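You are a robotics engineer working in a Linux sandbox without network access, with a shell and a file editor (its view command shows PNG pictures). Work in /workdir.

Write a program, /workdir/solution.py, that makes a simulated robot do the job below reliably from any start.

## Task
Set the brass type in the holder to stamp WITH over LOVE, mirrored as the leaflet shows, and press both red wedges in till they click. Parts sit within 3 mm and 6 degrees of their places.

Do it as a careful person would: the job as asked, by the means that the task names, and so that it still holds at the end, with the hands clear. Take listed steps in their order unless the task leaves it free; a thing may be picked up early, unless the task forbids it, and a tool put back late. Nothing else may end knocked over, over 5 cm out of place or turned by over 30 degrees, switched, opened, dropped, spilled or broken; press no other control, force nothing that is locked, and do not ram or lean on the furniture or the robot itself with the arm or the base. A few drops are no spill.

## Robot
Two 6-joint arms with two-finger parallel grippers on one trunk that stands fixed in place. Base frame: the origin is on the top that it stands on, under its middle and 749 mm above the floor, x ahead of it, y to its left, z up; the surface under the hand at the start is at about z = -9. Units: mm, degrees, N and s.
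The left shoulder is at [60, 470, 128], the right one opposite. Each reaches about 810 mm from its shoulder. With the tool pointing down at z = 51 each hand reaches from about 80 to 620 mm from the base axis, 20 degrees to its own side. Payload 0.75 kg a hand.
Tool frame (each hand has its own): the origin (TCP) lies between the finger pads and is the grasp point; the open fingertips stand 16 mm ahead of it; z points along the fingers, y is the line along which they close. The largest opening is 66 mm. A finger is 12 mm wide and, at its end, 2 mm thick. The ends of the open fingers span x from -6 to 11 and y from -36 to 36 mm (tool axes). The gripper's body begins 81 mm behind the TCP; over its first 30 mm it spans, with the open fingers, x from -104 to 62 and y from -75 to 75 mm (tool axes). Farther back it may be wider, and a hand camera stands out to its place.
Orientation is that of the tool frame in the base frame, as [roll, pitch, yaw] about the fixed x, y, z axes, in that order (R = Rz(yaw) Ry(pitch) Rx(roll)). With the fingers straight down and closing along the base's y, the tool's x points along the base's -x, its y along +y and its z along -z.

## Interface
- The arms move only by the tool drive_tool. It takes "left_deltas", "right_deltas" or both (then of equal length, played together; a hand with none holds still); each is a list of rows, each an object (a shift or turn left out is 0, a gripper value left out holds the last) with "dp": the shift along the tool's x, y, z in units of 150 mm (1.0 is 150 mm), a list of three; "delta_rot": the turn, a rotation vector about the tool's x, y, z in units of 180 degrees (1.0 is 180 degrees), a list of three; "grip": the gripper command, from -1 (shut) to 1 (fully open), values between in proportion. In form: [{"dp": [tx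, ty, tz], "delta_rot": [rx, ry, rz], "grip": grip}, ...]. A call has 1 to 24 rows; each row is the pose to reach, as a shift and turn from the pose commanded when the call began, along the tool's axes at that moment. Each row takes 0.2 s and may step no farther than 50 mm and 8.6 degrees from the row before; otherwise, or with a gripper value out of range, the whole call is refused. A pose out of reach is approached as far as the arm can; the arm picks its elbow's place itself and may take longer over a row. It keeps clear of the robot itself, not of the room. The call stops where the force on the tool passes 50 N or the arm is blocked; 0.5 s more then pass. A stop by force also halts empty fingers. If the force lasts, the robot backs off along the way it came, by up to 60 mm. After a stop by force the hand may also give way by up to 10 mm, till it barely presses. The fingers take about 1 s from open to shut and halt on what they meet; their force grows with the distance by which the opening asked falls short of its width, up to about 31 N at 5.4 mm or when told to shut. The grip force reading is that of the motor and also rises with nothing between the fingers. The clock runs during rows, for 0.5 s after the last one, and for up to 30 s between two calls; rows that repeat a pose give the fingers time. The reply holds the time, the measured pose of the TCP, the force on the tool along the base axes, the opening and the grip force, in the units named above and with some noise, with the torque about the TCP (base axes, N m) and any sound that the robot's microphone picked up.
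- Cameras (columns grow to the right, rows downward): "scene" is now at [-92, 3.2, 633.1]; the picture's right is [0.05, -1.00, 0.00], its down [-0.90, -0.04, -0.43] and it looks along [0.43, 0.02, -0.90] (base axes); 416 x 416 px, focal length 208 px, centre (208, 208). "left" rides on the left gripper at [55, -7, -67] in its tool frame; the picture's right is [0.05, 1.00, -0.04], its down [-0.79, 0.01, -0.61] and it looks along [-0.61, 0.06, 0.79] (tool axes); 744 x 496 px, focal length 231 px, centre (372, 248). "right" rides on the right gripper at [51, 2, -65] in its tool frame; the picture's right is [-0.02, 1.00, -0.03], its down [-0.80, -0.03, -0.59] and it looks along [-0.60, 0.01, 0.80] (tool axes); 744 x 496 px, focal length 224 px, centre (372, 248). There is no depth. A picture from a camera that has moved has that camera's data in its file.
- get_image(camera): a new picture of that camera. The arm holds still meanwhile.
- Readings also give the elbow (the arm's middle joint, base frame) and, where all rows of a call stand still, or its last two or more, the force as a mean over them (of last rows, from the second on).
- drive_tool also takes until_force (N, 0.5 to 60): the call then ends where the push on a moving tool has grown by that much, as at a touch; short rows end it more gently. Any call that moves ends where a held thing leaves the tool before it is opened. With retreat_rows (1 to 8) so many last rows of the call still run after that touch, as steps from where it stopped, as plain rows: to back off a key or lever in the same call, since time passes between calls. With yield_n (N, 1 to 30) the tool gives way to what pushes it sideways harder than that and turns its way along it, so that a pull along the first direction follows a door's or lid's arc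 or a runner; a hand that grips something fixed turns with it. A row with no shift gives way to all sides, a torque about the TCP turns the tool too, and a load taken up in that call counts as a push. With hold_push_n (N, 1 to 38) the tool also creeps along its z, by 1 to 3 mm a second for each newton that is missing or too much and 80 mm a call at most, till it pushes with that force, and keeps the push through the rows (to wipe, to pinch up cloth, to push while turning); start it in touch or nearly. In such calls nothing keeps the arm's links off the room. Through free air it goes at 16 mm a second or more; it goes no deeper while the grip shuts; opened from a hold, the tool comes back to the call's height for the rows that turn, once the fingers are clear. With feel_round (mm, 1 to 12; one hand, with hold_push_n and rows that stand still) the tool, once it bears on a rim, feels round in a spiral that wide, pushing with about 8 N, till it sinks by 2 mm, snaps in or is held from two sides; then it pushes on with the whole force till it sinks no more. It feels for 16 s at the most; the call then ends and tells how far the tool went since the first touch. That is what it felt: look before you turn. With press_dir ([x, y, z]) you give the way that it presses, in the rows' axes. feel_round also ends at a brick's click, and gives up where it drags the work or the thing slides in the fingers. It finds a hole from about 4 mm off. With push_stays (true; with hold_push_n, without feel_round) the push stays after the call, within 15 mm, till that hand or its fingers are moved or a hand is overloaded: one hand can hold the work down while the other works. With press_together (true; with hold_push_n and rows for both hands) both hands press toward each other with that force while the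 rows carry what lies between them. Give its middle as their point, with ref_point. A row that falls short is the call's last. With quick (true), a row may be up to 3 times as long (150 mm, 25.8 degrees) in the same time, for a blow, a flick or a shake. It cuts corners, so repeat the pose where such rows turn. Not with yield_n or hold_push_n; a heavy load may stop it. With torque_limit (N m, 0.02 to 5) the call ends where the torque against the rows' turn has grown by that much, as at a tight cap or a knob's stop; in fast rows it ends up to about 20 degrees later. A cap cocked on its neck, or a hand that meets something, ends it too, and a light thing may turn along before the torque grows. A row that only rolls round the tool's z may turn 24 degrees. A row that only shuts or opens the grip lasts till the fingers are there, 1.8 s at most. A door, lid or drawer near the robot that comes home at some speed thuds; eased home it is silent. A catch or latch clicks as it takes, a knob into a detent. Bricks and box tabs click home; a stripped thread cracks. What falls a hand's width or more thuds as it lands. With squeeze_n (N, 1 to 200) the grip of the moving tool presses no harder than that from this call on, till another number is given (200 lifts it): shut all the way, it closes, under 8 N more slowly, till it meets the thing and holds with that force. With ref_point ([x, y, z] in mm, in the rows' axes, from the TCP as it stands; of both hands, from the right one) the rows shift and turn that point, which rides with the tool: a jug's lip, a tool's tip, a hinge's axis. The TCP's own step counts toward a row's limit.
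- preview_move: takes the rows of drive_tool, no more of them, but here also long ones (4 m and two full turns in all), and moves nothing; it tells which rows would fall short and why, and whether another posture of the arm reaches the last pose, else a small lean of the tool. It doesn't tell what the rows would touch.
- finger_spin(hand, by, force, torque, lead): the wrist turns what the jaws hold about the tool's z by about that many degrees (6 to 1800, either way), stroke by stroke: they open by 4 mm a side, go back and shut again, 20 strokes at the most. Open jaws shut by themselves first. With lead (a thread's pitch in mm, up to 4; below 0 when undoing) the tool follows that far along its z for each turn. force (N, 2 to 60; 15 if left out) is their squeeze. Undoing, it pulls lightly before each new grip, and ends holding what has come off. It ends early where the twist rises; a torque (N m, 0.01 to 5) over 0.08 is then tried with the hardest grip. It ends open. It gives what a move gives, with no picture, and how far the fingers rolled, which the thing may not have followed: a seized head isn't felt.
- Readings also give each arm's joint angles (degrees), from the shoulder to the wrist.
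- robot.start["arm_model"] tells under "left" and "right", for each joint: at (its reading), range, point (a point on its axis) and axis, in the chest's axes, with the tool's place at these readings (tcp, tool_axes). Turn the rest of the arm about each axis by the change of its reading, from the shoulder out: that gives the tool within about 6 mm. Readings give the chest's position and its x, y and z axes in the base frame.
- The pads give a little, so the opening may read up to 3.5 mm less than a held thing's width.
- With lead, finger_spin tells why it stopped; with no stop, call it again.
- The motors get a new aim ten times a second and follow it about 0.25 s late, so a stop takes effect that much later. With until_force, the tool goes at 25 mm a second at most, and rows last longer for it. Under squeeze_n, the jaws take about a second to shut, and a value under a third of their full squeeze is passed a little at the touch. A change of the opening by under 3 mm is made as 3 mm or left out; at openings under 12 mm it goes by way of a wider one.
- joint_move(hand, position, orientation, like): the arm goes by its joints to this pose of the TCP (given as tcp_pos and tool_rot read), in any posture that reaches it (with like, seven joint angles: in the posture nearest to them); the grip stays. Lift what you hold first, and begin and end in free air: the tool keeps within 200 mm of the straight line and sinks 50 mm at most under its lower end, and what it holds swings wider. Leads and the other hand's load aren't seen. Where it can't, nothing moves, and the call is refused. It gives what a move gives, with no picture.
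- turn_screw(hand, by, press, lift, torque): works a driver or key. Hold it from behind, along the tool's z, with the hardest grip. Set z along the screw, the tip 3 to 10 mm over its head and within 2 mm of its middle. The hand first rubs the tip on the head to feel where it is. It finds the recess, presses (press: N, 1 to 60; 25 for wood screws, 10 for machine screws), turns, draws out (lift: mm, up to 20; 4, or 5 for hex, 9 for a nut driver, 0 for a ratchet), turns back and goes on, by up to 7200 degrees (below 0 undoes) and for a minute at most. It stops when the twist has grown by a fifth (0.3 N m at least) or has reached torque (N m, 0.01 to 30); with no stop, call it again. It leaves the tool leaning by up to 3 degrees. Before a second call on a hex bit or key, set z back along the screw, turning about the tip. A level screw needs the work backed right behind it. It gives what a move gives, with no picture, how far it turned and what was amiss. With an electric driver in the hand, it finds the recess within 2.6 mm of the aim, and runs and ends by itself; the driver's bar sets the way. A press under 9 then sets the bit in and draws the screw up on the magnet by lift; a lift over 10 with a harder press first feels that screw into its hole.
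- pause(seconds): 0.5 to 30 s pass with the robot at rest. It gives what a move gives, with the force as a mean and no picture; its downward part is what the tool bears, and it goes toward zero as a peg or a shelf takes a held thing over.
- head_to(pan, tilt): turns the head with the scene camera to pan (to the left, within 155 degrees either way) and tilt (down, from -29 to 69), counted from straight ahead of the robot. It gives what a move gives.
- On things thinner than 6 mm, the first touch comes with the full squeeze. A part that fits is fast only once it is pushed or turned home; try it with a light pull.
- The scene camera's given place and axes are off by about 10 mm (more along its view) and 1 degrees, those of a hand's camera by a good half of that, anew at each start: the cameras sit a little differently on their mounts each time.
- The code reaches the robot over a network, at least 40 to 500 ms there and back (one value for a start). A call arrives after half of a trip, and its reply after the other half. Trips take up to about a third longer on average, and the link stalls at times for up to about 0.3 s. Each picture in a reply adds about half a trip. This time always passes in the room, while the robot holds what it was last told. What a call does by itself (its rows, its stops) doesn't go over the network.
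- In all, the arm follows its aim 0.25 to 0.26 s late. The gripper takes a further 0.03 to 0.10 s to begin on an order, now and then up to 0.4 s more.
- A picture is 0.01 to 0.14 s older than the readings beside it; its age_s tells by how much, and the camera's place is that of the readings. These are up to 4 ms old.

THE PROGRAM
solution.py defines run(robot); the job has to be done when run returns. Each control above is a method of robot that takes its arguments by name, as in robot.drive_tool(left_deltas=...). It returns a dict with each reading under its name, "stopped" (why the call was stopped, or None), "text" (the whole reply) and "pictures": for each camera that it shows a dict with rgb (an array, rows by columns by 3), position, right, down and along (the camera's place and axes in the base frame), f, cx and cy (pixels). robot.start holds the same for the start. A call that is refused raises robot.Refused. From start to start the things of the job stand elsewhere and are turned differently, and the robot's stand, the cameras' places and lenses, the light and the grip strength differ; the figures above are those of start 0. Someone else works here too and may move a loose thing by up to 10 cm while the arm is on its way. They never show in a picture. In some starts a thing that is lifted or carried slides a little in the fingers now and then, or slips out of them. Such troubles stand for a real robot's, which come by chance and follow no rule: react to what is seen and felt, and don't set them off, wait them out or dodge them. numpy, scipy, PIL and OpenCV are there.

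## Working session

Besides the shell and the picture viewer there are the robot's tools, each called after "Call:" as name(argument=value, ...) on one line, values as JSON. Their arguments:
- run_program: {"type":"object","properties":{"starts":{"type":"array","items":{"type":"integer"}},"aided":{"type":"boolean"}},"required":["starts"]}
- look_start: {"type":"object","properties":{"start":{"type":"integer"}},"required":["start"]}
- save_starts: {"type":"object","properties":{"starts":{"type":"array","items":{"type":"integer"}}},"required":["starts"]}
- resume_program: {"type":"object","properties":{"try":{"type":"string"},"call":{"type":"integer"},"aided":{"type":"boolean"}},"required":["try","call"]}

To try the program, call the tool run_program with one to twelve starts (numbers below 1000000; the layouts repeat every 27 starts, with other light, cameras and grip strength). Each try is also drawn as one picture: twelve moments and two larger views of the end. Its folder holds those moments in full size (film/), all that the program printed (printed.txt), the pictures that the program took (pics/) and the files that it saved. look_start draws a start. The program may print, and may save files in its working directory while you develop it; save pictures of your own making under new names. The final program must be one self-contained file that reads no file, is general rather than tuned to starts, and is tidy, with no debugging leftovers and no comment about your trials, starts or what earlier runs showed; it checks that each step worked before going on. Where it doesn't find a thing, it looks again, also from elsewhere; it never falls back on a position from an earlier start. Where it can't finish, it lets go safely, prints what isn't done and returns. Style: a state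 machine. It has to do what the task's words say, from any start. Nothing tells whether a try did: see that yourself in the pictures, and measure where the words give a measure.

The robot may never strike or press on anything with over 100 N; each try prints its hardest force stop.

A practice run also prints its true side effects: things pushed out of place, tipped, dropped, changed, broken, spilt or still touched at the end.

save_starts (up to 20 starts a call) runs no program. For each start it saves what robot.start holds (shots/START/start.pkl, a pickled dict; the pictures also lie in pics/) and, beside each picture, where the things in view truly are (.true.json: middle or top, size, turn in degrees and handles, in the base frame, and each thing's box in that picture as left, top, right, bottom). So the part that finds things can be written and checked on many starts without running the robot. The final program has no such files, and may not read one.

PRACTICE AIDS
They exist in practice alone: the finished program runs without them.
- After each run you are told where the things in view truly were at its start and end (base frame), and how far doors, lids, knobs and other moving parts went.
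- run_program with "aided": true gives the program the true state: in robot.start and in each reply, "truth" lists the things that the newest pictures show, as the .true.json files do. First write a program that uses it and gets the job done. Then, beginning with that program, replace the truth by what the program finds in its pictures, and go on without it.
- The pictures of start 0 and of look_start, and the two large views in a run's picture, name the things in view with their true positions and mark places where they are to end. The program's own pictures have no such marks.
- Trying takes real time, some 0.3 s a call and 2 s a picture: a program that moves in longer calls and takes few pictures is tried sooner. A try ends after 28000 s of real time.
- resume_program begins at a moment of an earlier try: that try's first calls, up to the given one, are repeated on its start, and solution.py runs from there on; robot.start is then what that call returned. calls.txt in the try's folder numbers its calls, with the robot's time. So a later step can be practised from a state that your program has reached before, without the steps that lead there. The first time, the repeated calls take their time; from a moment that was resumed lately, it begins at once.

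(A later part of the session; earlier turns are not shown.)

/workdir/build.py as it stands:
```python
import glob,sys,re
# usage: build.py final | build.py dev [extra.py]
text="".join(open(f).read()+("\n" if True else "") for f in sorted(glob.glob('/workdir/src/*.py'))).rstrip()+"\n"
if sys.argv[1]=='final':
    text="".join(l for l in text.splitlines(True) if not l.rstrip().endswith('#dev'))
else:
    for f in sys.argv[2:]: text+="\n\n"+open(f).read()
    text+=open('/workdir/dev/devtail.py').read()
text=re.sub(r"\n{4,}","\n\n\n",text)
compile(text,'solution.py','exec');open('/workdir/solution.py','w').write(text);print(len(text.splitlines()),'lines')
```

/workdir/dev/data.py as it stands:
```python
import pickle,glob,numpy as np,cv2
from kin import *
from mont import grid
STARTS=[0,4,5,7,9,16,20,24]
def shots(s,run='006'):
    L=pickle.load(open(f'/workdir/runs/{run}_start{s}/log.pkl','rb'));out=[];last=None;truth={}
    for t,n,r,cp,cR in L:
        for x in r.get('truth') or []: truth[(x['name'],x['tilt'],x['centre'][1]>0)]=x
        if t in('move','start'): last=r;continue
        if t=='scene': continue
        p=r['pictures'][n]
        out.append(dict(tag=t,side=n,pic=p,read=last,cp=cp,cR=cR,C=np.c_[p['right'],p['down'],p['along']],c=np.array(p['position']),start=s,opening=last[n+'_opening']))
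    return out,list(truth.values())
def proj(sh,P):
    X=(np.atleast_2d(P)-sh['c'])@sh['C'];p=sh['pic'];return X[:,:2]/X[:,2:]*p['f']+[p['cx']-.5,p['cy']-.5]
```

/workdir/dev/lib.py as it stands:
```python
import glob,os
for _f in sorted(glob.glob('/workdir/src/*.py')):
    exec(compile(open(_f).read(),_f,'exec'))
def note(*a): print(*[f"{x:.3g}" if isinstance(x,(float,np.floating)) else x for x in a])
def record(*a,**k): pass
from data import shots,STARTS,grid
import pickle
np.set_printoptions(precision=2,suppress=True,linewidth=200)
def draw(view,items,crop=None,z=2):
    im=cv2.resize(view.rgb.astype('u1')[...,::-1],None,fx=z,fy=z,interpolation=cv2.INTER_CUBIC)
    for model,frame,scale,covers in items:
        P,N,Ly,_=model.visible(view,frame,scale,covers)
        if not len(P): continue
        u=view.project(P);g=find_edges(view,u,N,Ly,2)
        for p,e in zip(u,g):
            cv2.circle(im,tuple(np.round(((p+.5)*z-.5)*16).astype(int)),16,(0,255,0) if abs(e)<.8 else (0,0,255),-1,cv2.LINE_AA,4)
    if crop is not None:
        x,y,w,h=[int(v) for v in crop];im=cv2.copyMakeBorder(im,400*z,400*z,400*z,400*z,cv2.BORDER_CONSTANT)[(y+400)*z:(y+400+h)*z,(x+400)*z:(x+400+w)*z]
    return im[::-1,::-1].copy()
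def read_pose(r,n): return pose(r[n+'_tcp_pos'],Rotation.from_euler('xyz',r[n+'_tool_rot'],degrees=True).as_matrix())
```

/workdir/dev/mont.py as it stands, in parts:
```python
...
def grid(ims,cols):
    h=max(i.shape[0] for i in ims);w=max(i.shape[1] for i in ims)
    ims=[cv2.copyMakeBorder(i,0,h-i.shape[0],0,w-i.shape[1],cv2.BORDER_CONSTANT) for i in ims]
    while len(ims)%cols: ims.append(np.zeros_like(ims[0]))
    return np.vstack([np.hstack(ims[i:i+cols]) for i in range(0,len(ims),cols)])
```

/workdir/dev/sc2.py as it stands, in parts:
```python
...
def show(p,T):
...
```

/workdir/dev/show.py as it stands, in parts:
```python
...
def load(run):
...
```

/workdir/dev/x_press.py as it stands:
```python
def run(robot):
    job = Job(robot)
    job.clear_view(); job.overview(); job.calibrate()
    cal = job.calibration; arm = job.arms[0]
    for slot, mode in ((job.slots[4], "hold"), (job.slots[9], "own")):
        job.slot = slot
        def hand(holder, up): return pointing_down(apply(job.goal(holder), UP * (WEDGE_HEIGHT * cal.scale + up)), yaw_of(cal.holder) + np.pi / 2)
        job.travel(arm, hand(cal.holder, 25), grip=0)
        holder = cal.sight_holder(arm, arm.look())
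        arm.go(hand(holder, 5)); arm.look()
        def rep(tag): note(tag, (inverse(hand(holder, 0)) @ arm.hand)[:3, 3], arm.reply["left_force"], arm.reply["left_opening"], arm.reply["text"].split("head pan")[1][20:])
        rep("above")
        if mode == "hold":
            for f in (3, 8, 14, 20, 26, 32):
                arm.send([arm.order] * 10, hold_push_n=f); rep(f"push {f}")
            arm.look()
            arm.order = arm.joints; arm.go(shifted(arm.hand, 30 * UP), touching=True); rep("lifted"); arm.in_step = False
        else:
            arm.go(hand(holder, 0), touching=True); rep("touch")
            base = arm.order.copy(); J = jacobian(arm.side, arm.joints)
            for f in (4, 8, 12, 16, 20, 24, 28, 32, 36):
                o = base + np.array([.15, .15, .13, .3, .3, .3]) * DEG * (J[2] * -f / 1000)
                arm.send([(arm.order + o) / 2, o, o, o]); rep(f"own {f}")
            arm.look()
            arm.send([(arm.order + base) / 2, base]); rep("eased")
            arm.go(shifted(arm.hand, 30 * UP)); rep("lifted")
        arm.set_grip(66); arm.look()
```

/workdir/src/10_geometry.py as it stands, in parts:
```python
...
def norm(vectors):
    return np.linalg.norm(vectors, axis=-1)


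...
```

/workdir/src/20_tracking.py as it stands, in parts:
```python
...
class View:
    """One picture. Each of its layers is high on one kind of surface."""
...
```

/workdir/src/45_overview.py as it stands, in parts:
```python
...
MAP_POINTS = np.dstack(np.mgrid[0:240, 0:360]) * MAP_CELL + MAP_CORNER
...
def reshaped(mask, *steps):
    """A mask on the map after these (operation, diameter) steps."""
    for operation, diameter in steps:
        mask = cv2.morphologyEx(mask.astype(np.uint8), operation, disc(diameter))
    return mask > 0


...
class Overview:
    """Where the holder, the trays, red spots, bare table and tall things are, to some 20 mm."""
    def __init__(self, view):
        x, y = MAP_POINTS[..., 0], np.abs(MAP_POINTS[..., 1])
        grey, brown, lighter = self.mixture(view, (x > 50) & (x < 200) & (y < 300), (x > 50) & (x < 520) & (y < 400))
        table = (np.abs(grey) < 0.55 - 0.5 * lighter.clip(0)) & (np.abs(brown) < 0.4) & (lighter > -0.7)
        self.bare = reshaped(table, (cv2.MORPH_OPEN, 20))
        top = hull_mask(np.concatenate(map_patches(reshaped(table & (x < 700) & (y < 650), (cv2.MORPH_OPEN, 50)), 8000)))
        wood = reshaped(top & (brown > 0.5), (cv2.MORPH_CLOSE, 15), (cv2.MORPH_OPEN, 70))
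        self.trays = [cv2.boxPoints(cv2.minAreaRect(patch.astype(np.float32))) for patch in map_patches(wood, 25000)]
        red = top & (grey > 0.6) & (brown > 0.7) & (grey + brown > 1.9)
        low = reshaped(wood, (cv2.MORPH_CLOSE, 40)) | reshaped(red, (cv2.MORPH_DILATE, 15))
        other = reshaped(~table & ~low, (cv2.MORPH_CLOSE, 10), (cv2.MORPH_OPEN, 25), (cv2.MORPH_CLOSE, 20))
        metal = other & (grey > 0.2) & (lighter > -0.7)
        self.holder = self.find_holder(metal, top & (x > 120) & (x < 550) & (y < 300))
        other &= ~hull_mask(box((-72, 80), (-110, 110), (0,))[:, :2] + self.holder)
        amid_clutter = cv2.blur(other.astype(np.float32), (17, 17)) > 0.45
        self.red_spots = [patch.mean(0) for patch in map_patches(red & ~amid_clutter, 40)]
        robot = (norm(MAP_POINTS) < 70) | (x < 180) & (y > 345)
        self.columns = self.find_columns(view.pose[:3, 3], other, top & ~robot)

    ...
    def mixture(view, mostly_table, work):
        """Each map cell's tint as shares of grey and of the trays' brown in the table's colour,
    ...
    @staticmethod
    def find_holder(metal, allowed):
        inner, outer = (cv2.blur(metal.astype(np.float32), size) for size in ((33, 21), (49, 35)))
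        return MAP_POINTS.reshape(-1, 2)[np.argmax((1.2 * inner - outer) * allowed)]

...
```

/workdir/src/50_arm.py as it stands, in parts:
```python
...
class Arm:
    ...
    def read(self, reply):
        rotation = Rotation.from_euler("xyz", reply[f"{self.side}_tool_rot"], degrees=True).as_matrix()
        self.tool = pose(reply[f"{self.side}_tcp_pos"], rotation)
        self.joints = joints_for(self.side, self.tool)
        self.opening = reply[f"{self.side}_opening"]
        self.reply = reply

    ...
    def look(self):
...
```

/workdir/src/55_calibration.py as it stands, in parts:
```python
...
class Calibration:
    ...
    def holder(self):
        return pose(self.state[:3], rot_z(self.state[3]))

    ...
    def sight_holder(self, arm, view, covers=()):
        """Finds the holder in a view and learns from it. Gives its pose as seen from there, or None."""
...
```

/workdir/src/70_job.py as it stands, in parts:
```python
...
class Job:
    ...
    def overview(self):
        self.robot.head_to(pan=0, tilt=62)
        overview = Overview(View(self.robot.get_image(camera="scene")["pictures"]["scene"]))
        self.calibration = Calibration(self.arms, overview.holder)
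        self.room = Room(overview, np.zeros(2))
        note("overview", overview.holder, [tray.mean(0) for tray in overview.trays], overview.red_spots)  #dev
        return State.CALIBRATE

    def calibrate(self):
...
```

Call:
resume_program(try="011_start0", call=336, aided=true)

```text
start 0: the program ran to its end; ended at 827 s after 62 calls; force stops 0; side effects: none; picture: runs/012_start0/film.png
truly, at the start (base frame, mm): letter w type middle [339.0, 341.0, 8.0], turned 14.0 degrees; letter i type middle [338.0, -258.0, 8.0], turned -118.0 degrees; letter t type middle [250.0, 419.0, 8.0], turned 175.0 degrees; letter h type middle [248.0, -228.0, 8.0], turned 98.0 degrees; letter l type middle [269.0, -291.0, 8.0], turned 153.0 degrees; letter o type middle [269.0, -361.0, 8.0], turned -166.0 degrees; letter v type middle [233.0, 279.0, 8.0], turned 35.0 degrees; letter e type middle [373.0, -330.0, 8.0], turned -100.0 degrees; locking wedge middle [443.0, 82.0, -1.0], turned -25.0 degrees; locking wedge middle [341.0, 411.0, 7.0], turned -95.0 degrees; glue remover bottle middle [502.0, 401.0, 104.0], turned 125.0 degrees; letter n type middle [315.0, 266.0, 7.0], turned -93.0 degrees; wooden type tray middle [270.0, 342.0, -5.0], turned -93.0 degrees; wooden type tray middle [311.0, -278.0, -5.0], turned -80.0 degrees; letter a type middle [222.0, 344.0, 7.0], turned -93.0 degrees; letter f type middle [346.0, -198.0, 8.0], turned -80.0 degrees
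truly, at the end (base frame, mm): letter w type middle [348.0, -8.0, 16.0], turned -89.0 degrees; letter i type middle [348.0, 14.0, 16.0], turned 91.0 degrees; letter t type middle [348.0, 30.0, 16.0], turned -89.0 degrees; letter h type middle [347.0, 53.0, 16.0], turned -89.0 degrees; letter l type middle [298.0, -15.0, 16.0], turned -89.0 degrees; letter o type middle [298.0, 7.0, 16.0], turned 92.0 degrees; letter v type middle [298.0, 32.0, 16.0], turned -88.0 degrees; letter e type middle [297.0, 55.0, 16.0], turned -88.0 degrees; locking wedge middle [297.0, 73.0, 16.0], turned -90.0 degrees; locking wedge middle [347.0, 74.0, 16.0], turned 91.0 degrees; type setting leaflet middle [617.0, 57.0, 115.0], turned -88.0 degrees; letter n type middle [315.0, 266.0, 7.0], turned -93.0 degrees; letter f type middle [346.0, -198.0, 8.0], turned -80.0 degrees; wooden type tray middle [311.0, -278.0, -5.0], turned -80.0 degrees; glue remover bottle middle [502.0, 401.0, 104.0], turned 125.0 degrees; wooden type tray middle [270.0, 342.0, -5.0], turned -93.0 degrees
[62 p17 826s] cpu 30
```

```bash
cd /workdir/dev && cut -c1-200 ../runs/012_start0/notes.txt | grep -v calibration; cat > moved.py <<'EOF'
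import pickle,sys,numpy as np
for run in sys.argv[1:]:
    L=pickle.load(open(f'/workdir/runs/{run}/log.pkl','rb'));last={}
    for m in L:
        if m['kind'] in('call','start'):
            for t in m['reply'].get('truth') or []:
                if 'wedge' in t['name'] or t['name'][:8] in ['letter '+c for c in 'withlove']: continue
                k=(t['name'],t['centre'][1]>0 if 'tray' in t['name'] else 0);c=np.array(t['centre'])
                if k in last and np.abs(c-last[k]).max()>1.5: print(run,m['call'],k[0],last[k],'->',c);last[k]=c
                last.setdefault(k,c)
EOF
python3 moved.py 011_start0 012_start0
```

```text
[1 p0 669s] sync left [-0.03 0.45 0.43 0. 0. -0. ] None
[3 p0 672s] sync right [ 0. 0.45 0.43 -0.01 0. 0.02] None
[6 p1 676s] overview [535. -50.] [array([267.47, 357.14], dtype=float32), array([ 302.1 , -270.22], dtype=float32)] [array([524., -33.]), array([560., -35.])]
[8 p2 681s] fingers left 0.917 [0.7 3.46 3.46]
[8 p2 681s] holder 0.411 492 [55. 55. 30.] [46.13 4.96 -6.77]
[8 p2 681s] path left 0.39 173
[10 p3 687s] holder 0.365 364 [55. 55. 30.] [-11.59 50.55 27.27]
[10 p3 687s] path left 1.2 118
[12 p4 695s] holder 0.282 500 [55. 55. 30.] [ 79.6 26.02 -70.08]
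[12 p4 695s] path left 35.9 104
[15 p5 705s] holder 0.311 503 [55. 55. 30.] [ 45.29 -23.89 -20.6 ]
[15 p5 705s] path left 2.9 270
[19 p6 722s] fingers right 0.973 [ 1.13 0.19 10.69]
[19 p6 722s] holder 0.394 484 [55. 55. 30.] [-0.48 -6.73 13.98]
[22 p7 732s] holder 0.382 482 [55. 55. 30.] [-25.96 -3.17 -21.91]
[23 p7 739s] surprise right [-4.89 5.82 3.97 0.26 -0.37 0.9 ]
[24 p8 739s] holder 0.413 405 [55. 55. 30.] [ 1.74 24.91 8.97]
[24 p8 739s] path right 0.302 66
[27 p9 750s] holder 0.447 467 [55. 55. 30.] [ 31.95 32.08 -27.9 ]
[29 p9 764s] surprise left [ 1.38 -1.33 3.87 -0.6 -0.5 -0.2 ]
[30 p10 764s] holder 0.376 400 [55. 55. 30.] [65.24 24.63 8.43]
[31 p10 771s] surprise left [-5.06 -3.49 -2.62 -0.05 -0.39 0.46]
[32 p11 771s] above [74.06 59.04 11.82] [8.9, -11.4, 4.7] 0 
[33 p11 774s] push 3 [73.69 58.04 14.46] [-5.1, 1.4, 4.8] 0 
[34 p11 777s] push 8 [73.68 54.26 21.38] [8.0, -12.9, 12.1] 0 
[35 p11 780s] push 14 [72.34 50.47 25.52] [4.7, -10.2, 17.3] 0 
[36 p11 782s] push 20 [74.3 50.21 35.29] [4.4, -8.1, 22.1] 0 
[37 p11 785s] push 26 [74.3 50.16 35.39] [4.6, -7.6, 30.4] 0 
[38 p11 788s] push 32 [74.21 50.2 35.49] [-12.5, 9.7, 37.9] 0 
[40 p12 790s] lifted [74.06 50.09 34.98] [-17.2, 15.4, 1.6] 0 
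[43 p13 794s] sync left [-0.01 1.33 0.58 -0.01 -0.14 0.03] None
[43 p13 794s] path left 7.78 58
[45 p14 797s] holder 0.35 276 [55. 55. 30.] [-12.8 8.65 23.36]
[46 p14 803s] surprise left [ 0.95 1.1 -7.91 0.2 0.4 -0.04]
[47 p15 803s] above [43.68 45.9 13.96] [0.9, -0.6, -3.4] 0 
[48 p15 806s] touch [41.58 44.48 10.85] [0.8, -0.2, -6.4] 0 
[49 p15 808s] own 4 [40.88 43.64 3.95] [-2.4, 2.8, -0.3] 0 
[50 p15 809s] own 8 [43.34 45.71 8.71] [-6.3, 7.1, 0.4] 0 
[51 p15 811s] own 12 [41.73 44.3 6.43] [-1.1, 1.5, 1.0] 0 
[52 p15 812s] own 16 [42.64 45.73 11.11] [-4.4, 7.1, 1.9] 0 
[53 p15 814s] own 20 [43.58 46.45 17.18] [-8.0, 8.4, 0.9] 0 
[54 p15 815s] own 24 [43.84 47. 19.37] [-9.4, 8.1, 1.9] 0 
[55 p15 817s] own 28 [45.61 48.67 29.43] [5.9, -6.7, 0.8] 0 
[56 p15 818s] own 32 [44.47 47.66 19.66] [-11.2, 12.8, 4.7] 0 
[57 p15 820s] own 36 [47.02 50.31 34.9 ] [-11.3, 11.5, 0.5] 0 
[59 p16 822s] eased [41.5 43.75 8.44] [11.6, -11.3, -2.3] 0 
[60 p16 824s] lifted [ 43.96 46.42 -24.33] [1.4, -2.3, -4.9] 0 
[62 p17 826s] cpu 30
012_start0 23 type setting leaflet [584.  61. 115.] -> [600.  59. 115.]
012_start0 31 type setting leaflet [600.  59. 115.] -> [604.  58. 115.]
012_start0 34 type setting leaflet [604.  58. 115.] -> [607.  57. 115.]
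012_start0 35 type setting leaflet [607.  57. 115.] -> [609.  57. 115.]
012_start0 36 type setting leaflet [609.  57. 115.] -> [614.  56. 115.]
012_start0 41 type setting leaflet [614.  56. 115.] -> [617.  57. 115.]
```

```bash
cd /workdir && ls runs/012_start0/pics | head -20; ls /workdir/*.png /workdir/dev/*.png /tmp/*.png 2>/dev/null | head -30; python3 - <<'EOF'
import cv2,glob,os
pics=[f for f in sorted(glob.glob('/workdir/runs/012_start0/pics/*.png'),key=lambda f:int(os.path.basename(f).split('_')[0])) if not os.path.basename(f).startswith('000')]
im=cv2.imread([p for p in pics if 'left' in p][1])[::-1,::-1]
cv2.imwrite('/tmp/m.png',cv2.resize(im,None,fx=1.4,fy=1.4,interpolation=cv2.INTER_CUBIC))
EOF
```

```text
389_scene.json
389_scene.png
391_left.json
391_left.png
393_left.json
393_left.png
395_left.json
395_left.png
398_left.json
398_left.png
403_right.json
403_right.png
406_right.json
406_right.png
408_right.json
408_right.png
411_right.json
411_right.png
415_left.json
415_left.png
/tmp/m.png
```

View /tmp/m.png

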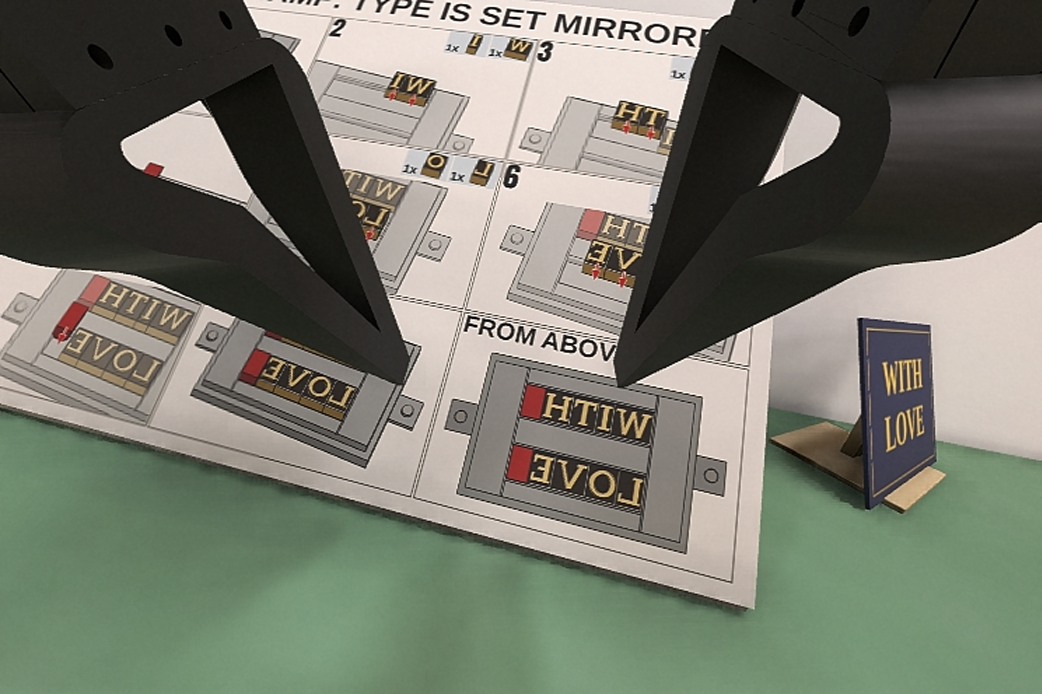

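```bash
cd /workdir/dev && cat sc4.py sc2.py; cat > sc5.py <<'EOF'
from lib import *
import json
def scene(path):
    p=json.load(open(path.replace('.png','.json')));p['rgb']=cv2.imread(path)[...,::-1];return p
print(open('/workdir/runs/012_start0/pics/389_scene.json').read()[:600])
EOF
python3 sc5.py
```

```text
from sc2 import *
H={}
for s in range(80):
    T=json.load(open(f'../shots/{s}/pics/000_scene.true.json'))['things'];im,o=show(pickle.load(open(f'../shots/{s}/start.pkl','rb'))['pictures']['scene'],T);m=[]
    H.setdefault(s%27,[]).append(o.holder)
    if len(o.trays)!=2: m.append(f'trays{len(o.trays)}')
    for t in T:
        c=np.array(t['centre'][:2])
        if 'tray' in t['name'] and min([norm(k.mean(0)-c) for k in o.trays]+[999])>35: m.append(f"tray {min([norm(k.mean(0)-c) for k in o.trays]+[999]):.0f}")
        if 'wedge' in t['name'] and min([norm(k-c) for k in o.red_spots]+[999])>50: m.append(f'wedge{t["tilt"]}')
        if 'bottle' in t['name'] and c[0]<450 and abs(c[1])<450:
            k=o.columns[norm(o.columns[:,:2]-c)<50]
            if not len(k) or k[:,2].max()<t['foot_top_z'][1]-10: m.append(f"{t['name']} {c} {k[:,2].max() if len(k) else None}")
    if m: print(s,m)
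print({k:np.array(v).astype(int).tolist() for k,v in H.items()})
from lib import *
import json,sys
def show(p,T):
    v=View(p);o=Overview(v)
    im=sample(v.rgb,v.project(apply(inverse(v.pose),np.dstack([MAP_POINTS,0*MAP_POINTS[...,0]])))).clip(0,255).astype('u1')[...,::-1].copy()
    im[o.bare]=im[o.bare]*.7
    c=lambda p:tuple(np.round((np.array(p[:2])-MAP_CORNER)/MAP_CELL)[::-1].astype(int).tolist())
    for t in o.trays: cv2.polylines(im,[np.array([c(p) for p in t])],True,(255,0,0))
    for p in o.columns: cv2.circle(im,c(p),0,(0,int(255-p[2]*.85),255),-1)
    for p in o.red_spots: cv2.circle(im,c(p),5,(255,255,0))
    cv2.circle(im,c(o.holder),3,(255,0,255),-1)
    return im[::-1,::-1][70:,50:-50],o
if __name__=='__main__':
    ims=[]
    for s in [9,69,46,54,29,6,72,45,3,14,79,4,42,7,77,2,8,0,19,20,12,15,10,25]:
        ims.append(show(pickle.load(open(f'../shots/{s}/start.pkl','rb'))['pictures']['scene'],None)[0])
    cv2.imwrite('../v/a.png',grid(ims,6))
{"position": [-88.5, 0.1, 636.0], "right": [0.0012, -1.0, 0.0], "down": [-0.8823, -0.0011, -0.4708], "along": [0.4708, 0.0006, -0.8823], "f": 208.0, "cx": 208.0, "cy": 208.0, "age_s": 0.025}
```

```bash
cd /workdir && python3 - <<'EOF'
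p='src/45_overview.py';s=open(p).read()
s=s.replace("self.find_holder(metal, top &","self.find_holder(metal, other, top &")
s=s.replace('''    def find_holder(metal, allowed):
        inner, outer = (cv2.blur(metal.astype(np.float32), size) for size in ((33, 21), (49, 35)))
''','''    def find_holder(metal, other, allowed):
        """The holder is a patch of metal of its size with little else round it."""
        inner, outer = (cv2.blur(mask.astype(np.float32), size) for mask, size in ((metal, (33, 21)), (other, (55, 41))))
''')
s=s.replace("(1.2 * inner - outer) * allowed","(inner - outer) * allowed")
open(p,'w').write(s)
EOF
cd dev; cat > sc5.py <<'EOF'
from sc2 import *
def scene(path):
    p=json.load(open(path.replace('.png','.json')));p['rgb']=cv2.imread(path)[...,::-1];return p
if __name__=='__main__':
    print(Overview(View(scene('/workdir/runs/012_start0/pics/389_scene.png'))).holder)
    H={};ims=[]
    for s in range(80):
        T=json.load(open(f'../shots/{s}/pics/000_scene.true.json'))['things'];p=scene(f'../shots/{s}/pics/000_scene.png');v=View(p);o=Overview(v)
        H.setdefault(s%27,[]).append(o.holder)
        x,y=MAP_POINTS[...,0],np.abs(MAP_POINTS[...,1]);g,b,l=o.mixture(v,(x>50)&(x<200)&(y<300),(x>50)&(x<520)&(y<400))
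        for t in T:
            c=np.array(t['centre'][:2])
            if 'wedge' in t['name'] and min([norm(k-c) for k in o.red_spots]+[999])>50:
                near=norm(MAP_POINTS-c)<40;i=np.argmax((g+b)[near]);print(s,t['tilt'],c,g[near][i].round(2),b[near][i].round(2),len(o.red_spots))
    print('spread',{k:int(np.ptp(np.array(v),axis=0).max()) for k,v in H.items()})
EOF
python3 sc5.py
```

```text
[545. 200.]
5 90 [375. -31.] 4.32 0.65 1
8 0 [283. 338.] 0.51 2.62 1
18 90 [225. 150.] 3.62 0.37 1
38 0 [ 315. -285.] 0.3 0.89 1
43 90 [121.  71.] 4.24 0.56 1
46 0 [353. 391.] 0.38 2.92 1
50 90 [238.  12.] 4.37 0.69 1
58 90 [366.  -2.] 4.65 0.33 1
65 90 [501. 127.] 0.34 2.59 0
65 0 [ 315. -285.] 0.44 2.49 0
67 90 [328.  42.] 3.99 0.67 1
69 90 [364.  17.] 5.13 0.33 1
72 90 [225. 150.] 3.68 0.35 1
77 0 [317. 354.] -0.05 3.16 1
spread {0: 10, 1: 15, 2: 15, 3: 30, 4: 15, 5: 15, 6: 20, 7: 25, 8: 20, 9: 20, 10: 25, 11: 15, 12: 35, 13: 20, 14: 40, 15: 20, 16: 25, 17: 30, 18: 30, 19: 35, 20: 20, 21: 20, 22: 20, 23: 20, 24: 20, 25: 35, 26: 15}
```

```bash
cd /workdir/dev; python3 - <<'EOF'
from sc5 import *
p=scene('/workdir/runs/012_start0/pics/389_scene.png');v=View(p)
x,y=MAP_POINTS[...,0],np.abs(MAP_POINTS[...,1]);g,b,l=Overview.mixture(v,(x>50)&(x<200)&(y<300),(x>50)&(x<520)&(y<400))
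f=lambda a:cv2.cvtColor((a*100+100).clip(0,255).astype('u1'),cv2.COLOR_GRAY2BGR)[::-1,::-1][70:,50:-50]
cv2.imwrite('/tmp/m.png',cv2.resize(grid([show(p,None)[0],f(g),f(b),f(l)],2),None,fx=1.6,fy=1.6))
EOF
```

```text
(no output)
```

View /tmp/m.png

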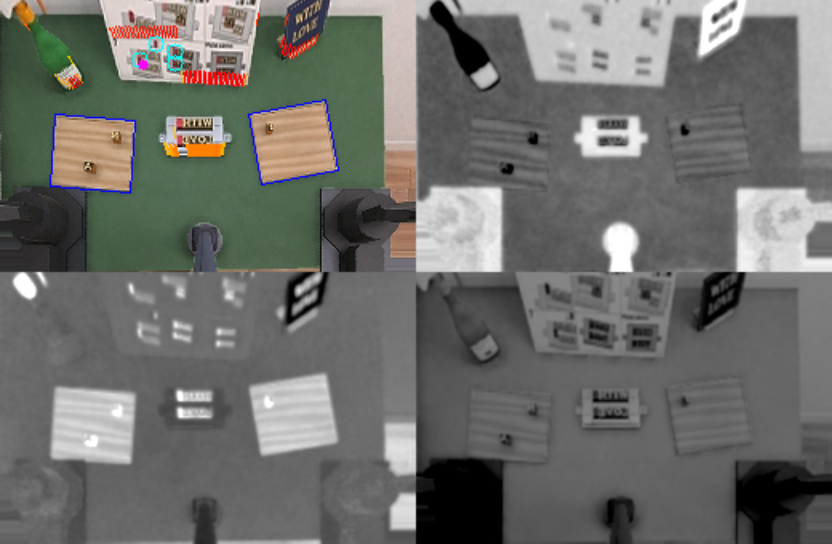

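```bash
cd /workdir && python3 - <<'EOF'
p='src/45_overview.py';s=open(p).read()
s=s.replace("metal = other & (grey > 0.2) & (lighter > -0.7)","metal = reshaped(~table & ~wood & (grey > 0.2) & (lighter > -0.7), (cv2.MORPH_OPEN, 10), (cv2.MORPH_CLOSE, 45))")
s=s.replace("(brown > 0.7) & (grey + brown > 1.9)","(brown > 0.9 - 0.2 * grey.clip(0, 3.5)) & (grey + brown > 1.9)")
open(p,'w').write(s)
p='dev/x_press.py';s=open(p).read()
s=s.replace("cal = job.calibration; arm","cal = job.calibration; assert len(cal.sightings) > 5; arm").replace("job.overview(); job.calibrate()","job.overview(); assert job.room.overview.holder[0] < 400; job.calibrate()")
s=s.replace("holder = cal.sight_holder(arm, arm.look())","holder = cal.sight_holder(arm, arm.look()); assert holder is not None")
open(p,'w').write(s)
EOF
cd dev; python3 sc5.py; cd ..; python3 build.py dev dev/x_press.py
```

```text
[310.  35.]
8 0 [283. 338.] 0.51 2.62 1
38 0 [ 315. -285.] 0.3 0.89 1
46 0 [353. 391.] 0.38 2.92 1
65 90 [501. 127.] 0.34 2.59 0
65 0 [ 315. -285.] 0.44 2.49 0
77 0 [317. 354.] -0.05 3.16 1
spread {0: 10, 1: 15, 2: 15, 3: 30, 4: 20, 5: 15, 6: 20, 7: 25, 8: 20, 9: 20, 10: 25, 11: 15, 12: 35, 13: 25, 14: 40, 15: 20, 16: 25, 17: 30, 18: 35, 19: 35, 20: 25, 21: 20, 22: 20, 23: 20, 24: 20, 25: 40, 26: 15}
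1590 lines
```

Call:
resume_program(try="011_start0", call=336, aided=true)

```text
start 0: the program ran to its end; ended at 794 s after 61 calls; force stops 0; side effects: none; picture: runs/013_start0/film.png
truly, at the start (base frame, mm): letter w type middle [339.0, 341.0, 8.0], turned 14.0 degrees; letter i type middle [338.0, -258.0, 8.0], turned -118.0 degrees; letter t type middle [250.0, 419.0, 8.0], turned 175.0 degrees; letter h type middle [248.0, -228.0, 8.0], turned 98.0 degrees; letter l type middle [269.0, -291.0, 8.0], turned 153.0 degrees; letter o type middle [269.0, -361.0, 8.0], turned -166.0 degrees; letter v type middle [233.0, 279.0, 8.0], turned 35.0 degrees; letter e type middle [373.0, -330.0, 8.0], turned -100.0 degrees; locking wedge middle [443.0, 82.0, -1.0], turned -25.0 degrees; locking wedge middle [341.0, 411.0, 7.0], turned -95.0 degrees; glue remover bottle middle [502.0, 401.0, 104.0], turned 125.0 degrees; letter n type middle [315.0, 266.0, 7.0], turned -93.0 degrees; wooden type tray middle [270.0, 342.0, -5.0], turned -93.0 degrees; wooden type tray middle [311.0, -278.0, -5.0], turned -80.0 degrees; letter a type middle [222.0, 344.0, 7.0], turned -93.0 degrees; letter f type middle [346.0, -198.0, 8.0], turned -80.0 degrees
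truly, at the end (base frame, mm): letter w type middle [348.0, -8.0, 16.0], turned -89.0 degrees; letter i type middle [348.0, 14.0, 16.0], turned 91.0 degrees; letter t type middle [348.0, 30.0, 16.0], turned -89.0 degrees; letter h type middle [347.0, 53.0, 16.0], turned -89.0 degrees; letter l type middle [298.0, -15.0, 16.0], turned -89.0 degrees; letter o type middle [298.0, 7.0, 16.0], turned 92.0 degrees; letter v type middle [298.0, 32.0, 16.0], turned -88.0 degrees; letter e type middle [297.0, 55.0, 16.0], turned -89.0 degrees; locking wedge middle [297.0, 73.0, 15.0], turned -90.0 degrees; locking wedge middle [347.0, 74.0, 15.0], turned 91.0 degrees; letter n type middle [315.0, 266.0, 7.0], turned -93.0 degrees; type setting leaflet middle [584.0, 61.0, 115.0], turned -92.0 degrees; letter f type middle [346.0, -198.0, 8.0], turned -80.0 degrees; wooden type tray middle [270.0, 342.0, -5.0], turned -93.0 degrees; letter a type middle [222.0, 344.0, 7.0], turned -93.0 degrees; wooden type tray middle [311.0, -278.0, -5.0], turned -80.0 degrees
[61 p17 794s] cpu 6.47
```

```bash
cd /workdir/dev && cut -c1-260 ../runs/013_start0/notes.txt | grep -v "calibration\|sync"; python3 - <<'EOF'
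import pickle
L=pickle.load(open('/workdir/runs/013_start0/log.pkl','rb'))
for m in L:
    if m['kind']=='call' and 'click' in m['reply']['text']: print([k for k in m['reply'] if not k.startswith(('left','right'))], m['reply']['text'][-300:]);break
EOF
```

```text
[6 p1 676s] overview [310. 35.] [array([267.83, 357.12], dtype=float32), array([ 302.29, -270.48], dtype=float32)] [array([307.5, 85. ]), array([360.25, 88.25])]
[8 p2 681s] fingers left 0.991 [0.63 3.37 3.43]
[8 p2 681s] holder 0.783 477 [55. 55. 30.] [11.45 7.46 4.89]
[10 p3 688s] holder 0.746 466 [5.81 3.13 5.55] [ 1.15 -0.02 -0.44]
[12 p4 691s] holder 0.682 452 [5.24 3.22 3.6 ] [-1.25 -0.04 -0.71]
[15 p5 698s] holder 0.657 481 [2.61 2.43 1.82] [ 0.92 -0.13 0.92]
[19 p6 712s] fingers right 0.993 [ 1.06 0.07 10.6 ]
[19 p6 712s] holder 0.744 500 [55. 55. 30.] [-2.12 -6.22 3.86]
[21 p7 720s] holder 0.793 526 [3.24 2.94 2.77] [-0.94 0.2 -0.46]
[23 p8 722s] holder 0.723 459 [2.42 1.83 1.94] [ 0.14 -0.34 0.06]
[26 p9 730s] holder 0.708 477 [1.81 2.03 1.56] [-0.22 0.17 -0.25]
[29 p10 740s] holder 0.65 434 [1.34 1.41 1.32] [ 0.11 0.65 -0.27]
[31 p11 743s] above [-1.16 0.47 -6.54] [3.0, -3.4, 4.7] 0 
[32 p11 746s] push 3 [-1.33 -0.98 -1.18] [-0.9, -0.8, 5.7] 0 
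[33 p11 749s] push 8 [-1.42 -1.32 -1.07] [0.4, -1.8, 10.7] 0 
[34 p11 752s] push 14 [-1.63 -1.47 -0.94] [0.0, -0.9, 17.4] 0 
[35 p11 754s] push 20 [-1.75 -1.61 -0.82] [-1.0, 1.9, 22.8] 0 
[36 p11 757s] REPLY drive_tool None | ["left joints allow a turn about the tool's z of: [230.0, -120.0]", 'heard: snap']
[36 p11 757s] push 26 [-1.56 -1.39 0.41] [-3.2, 4.0, 28.8] 0 heard: snap
[37 p11 760s] push 32 [-1.63 -1.65 0.54] [-4.3, 6.9, 36.9] 0 
[39 p12 762s] lifted [-1.81 -1.58 -9.84] [1.2, -1.5, -7.1] 0 
[44 p14 768s] holder 0.678 380 [1.33 1.2 1.17] [-0.01 -0.18 -0.32]
[46 p15 771s] above [-0.14 -0.63 -5.81] [0.7, -2.6, 5.0] 0 
[47 p15 773s] touch [-0.12 -0.94 -1.52] [0.6, -2.8, 5.7] 0 
[48 p15 775s] own 4 [-0.12 -1.8 -1.19] [0.1, 0.9, 8.8] 0 
[49 p15 776s] own 8 [-0.18 -1.8 -1.19] [-0.3, 0.0, 11.8] 0 
[50 p15 778s] own 12 [-0.18 -1.6 -1.19] [-1.5, 0.8, 11.9] 0 
[51 p15 780s] own 16 [-0.21 -1.83 -0.98] [4.8, -7.3, 17.4] 0 
[52 p15 781s] REPLY drive_tool None | ["left joints allow a turn about the tool's z of: [230.0, -110.0]", 'heard: snap']
[52 p15 781s] own 20 [-0.36 -0.98 -0.2 ] [0.8, -1.5, 18.9] 0 heard: snap
[53 p15 783s] own 24 [-0.35 -0.98 -0.1 ] [-1.8, 2.3, 19.9] 0 
[54 p15 784s] own 28 [-0.35 -0.98 -0.1 ] [3.3, -3.9, 25.0] 0 
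[55 p15 786s] own 32 [-0.35 -0.98 -0.1 ] [-2.2, 1.2, 26.9] 0 
[56 p15 787s] own 36 [-0.35 -0.98 -0. ] [0.7, -1.0, 28.5] 0 
[58 p16 789s] eased [-0.26 -0.98 -0.3 ] [-3.4, 5.2, 2.5] 0 
[59 p16 791s] lifted [ -0.85 -0.71 -30.83] [-1.4, 0.3, -7.0] 0 
[61 p17 794s] cpu 6.47
```

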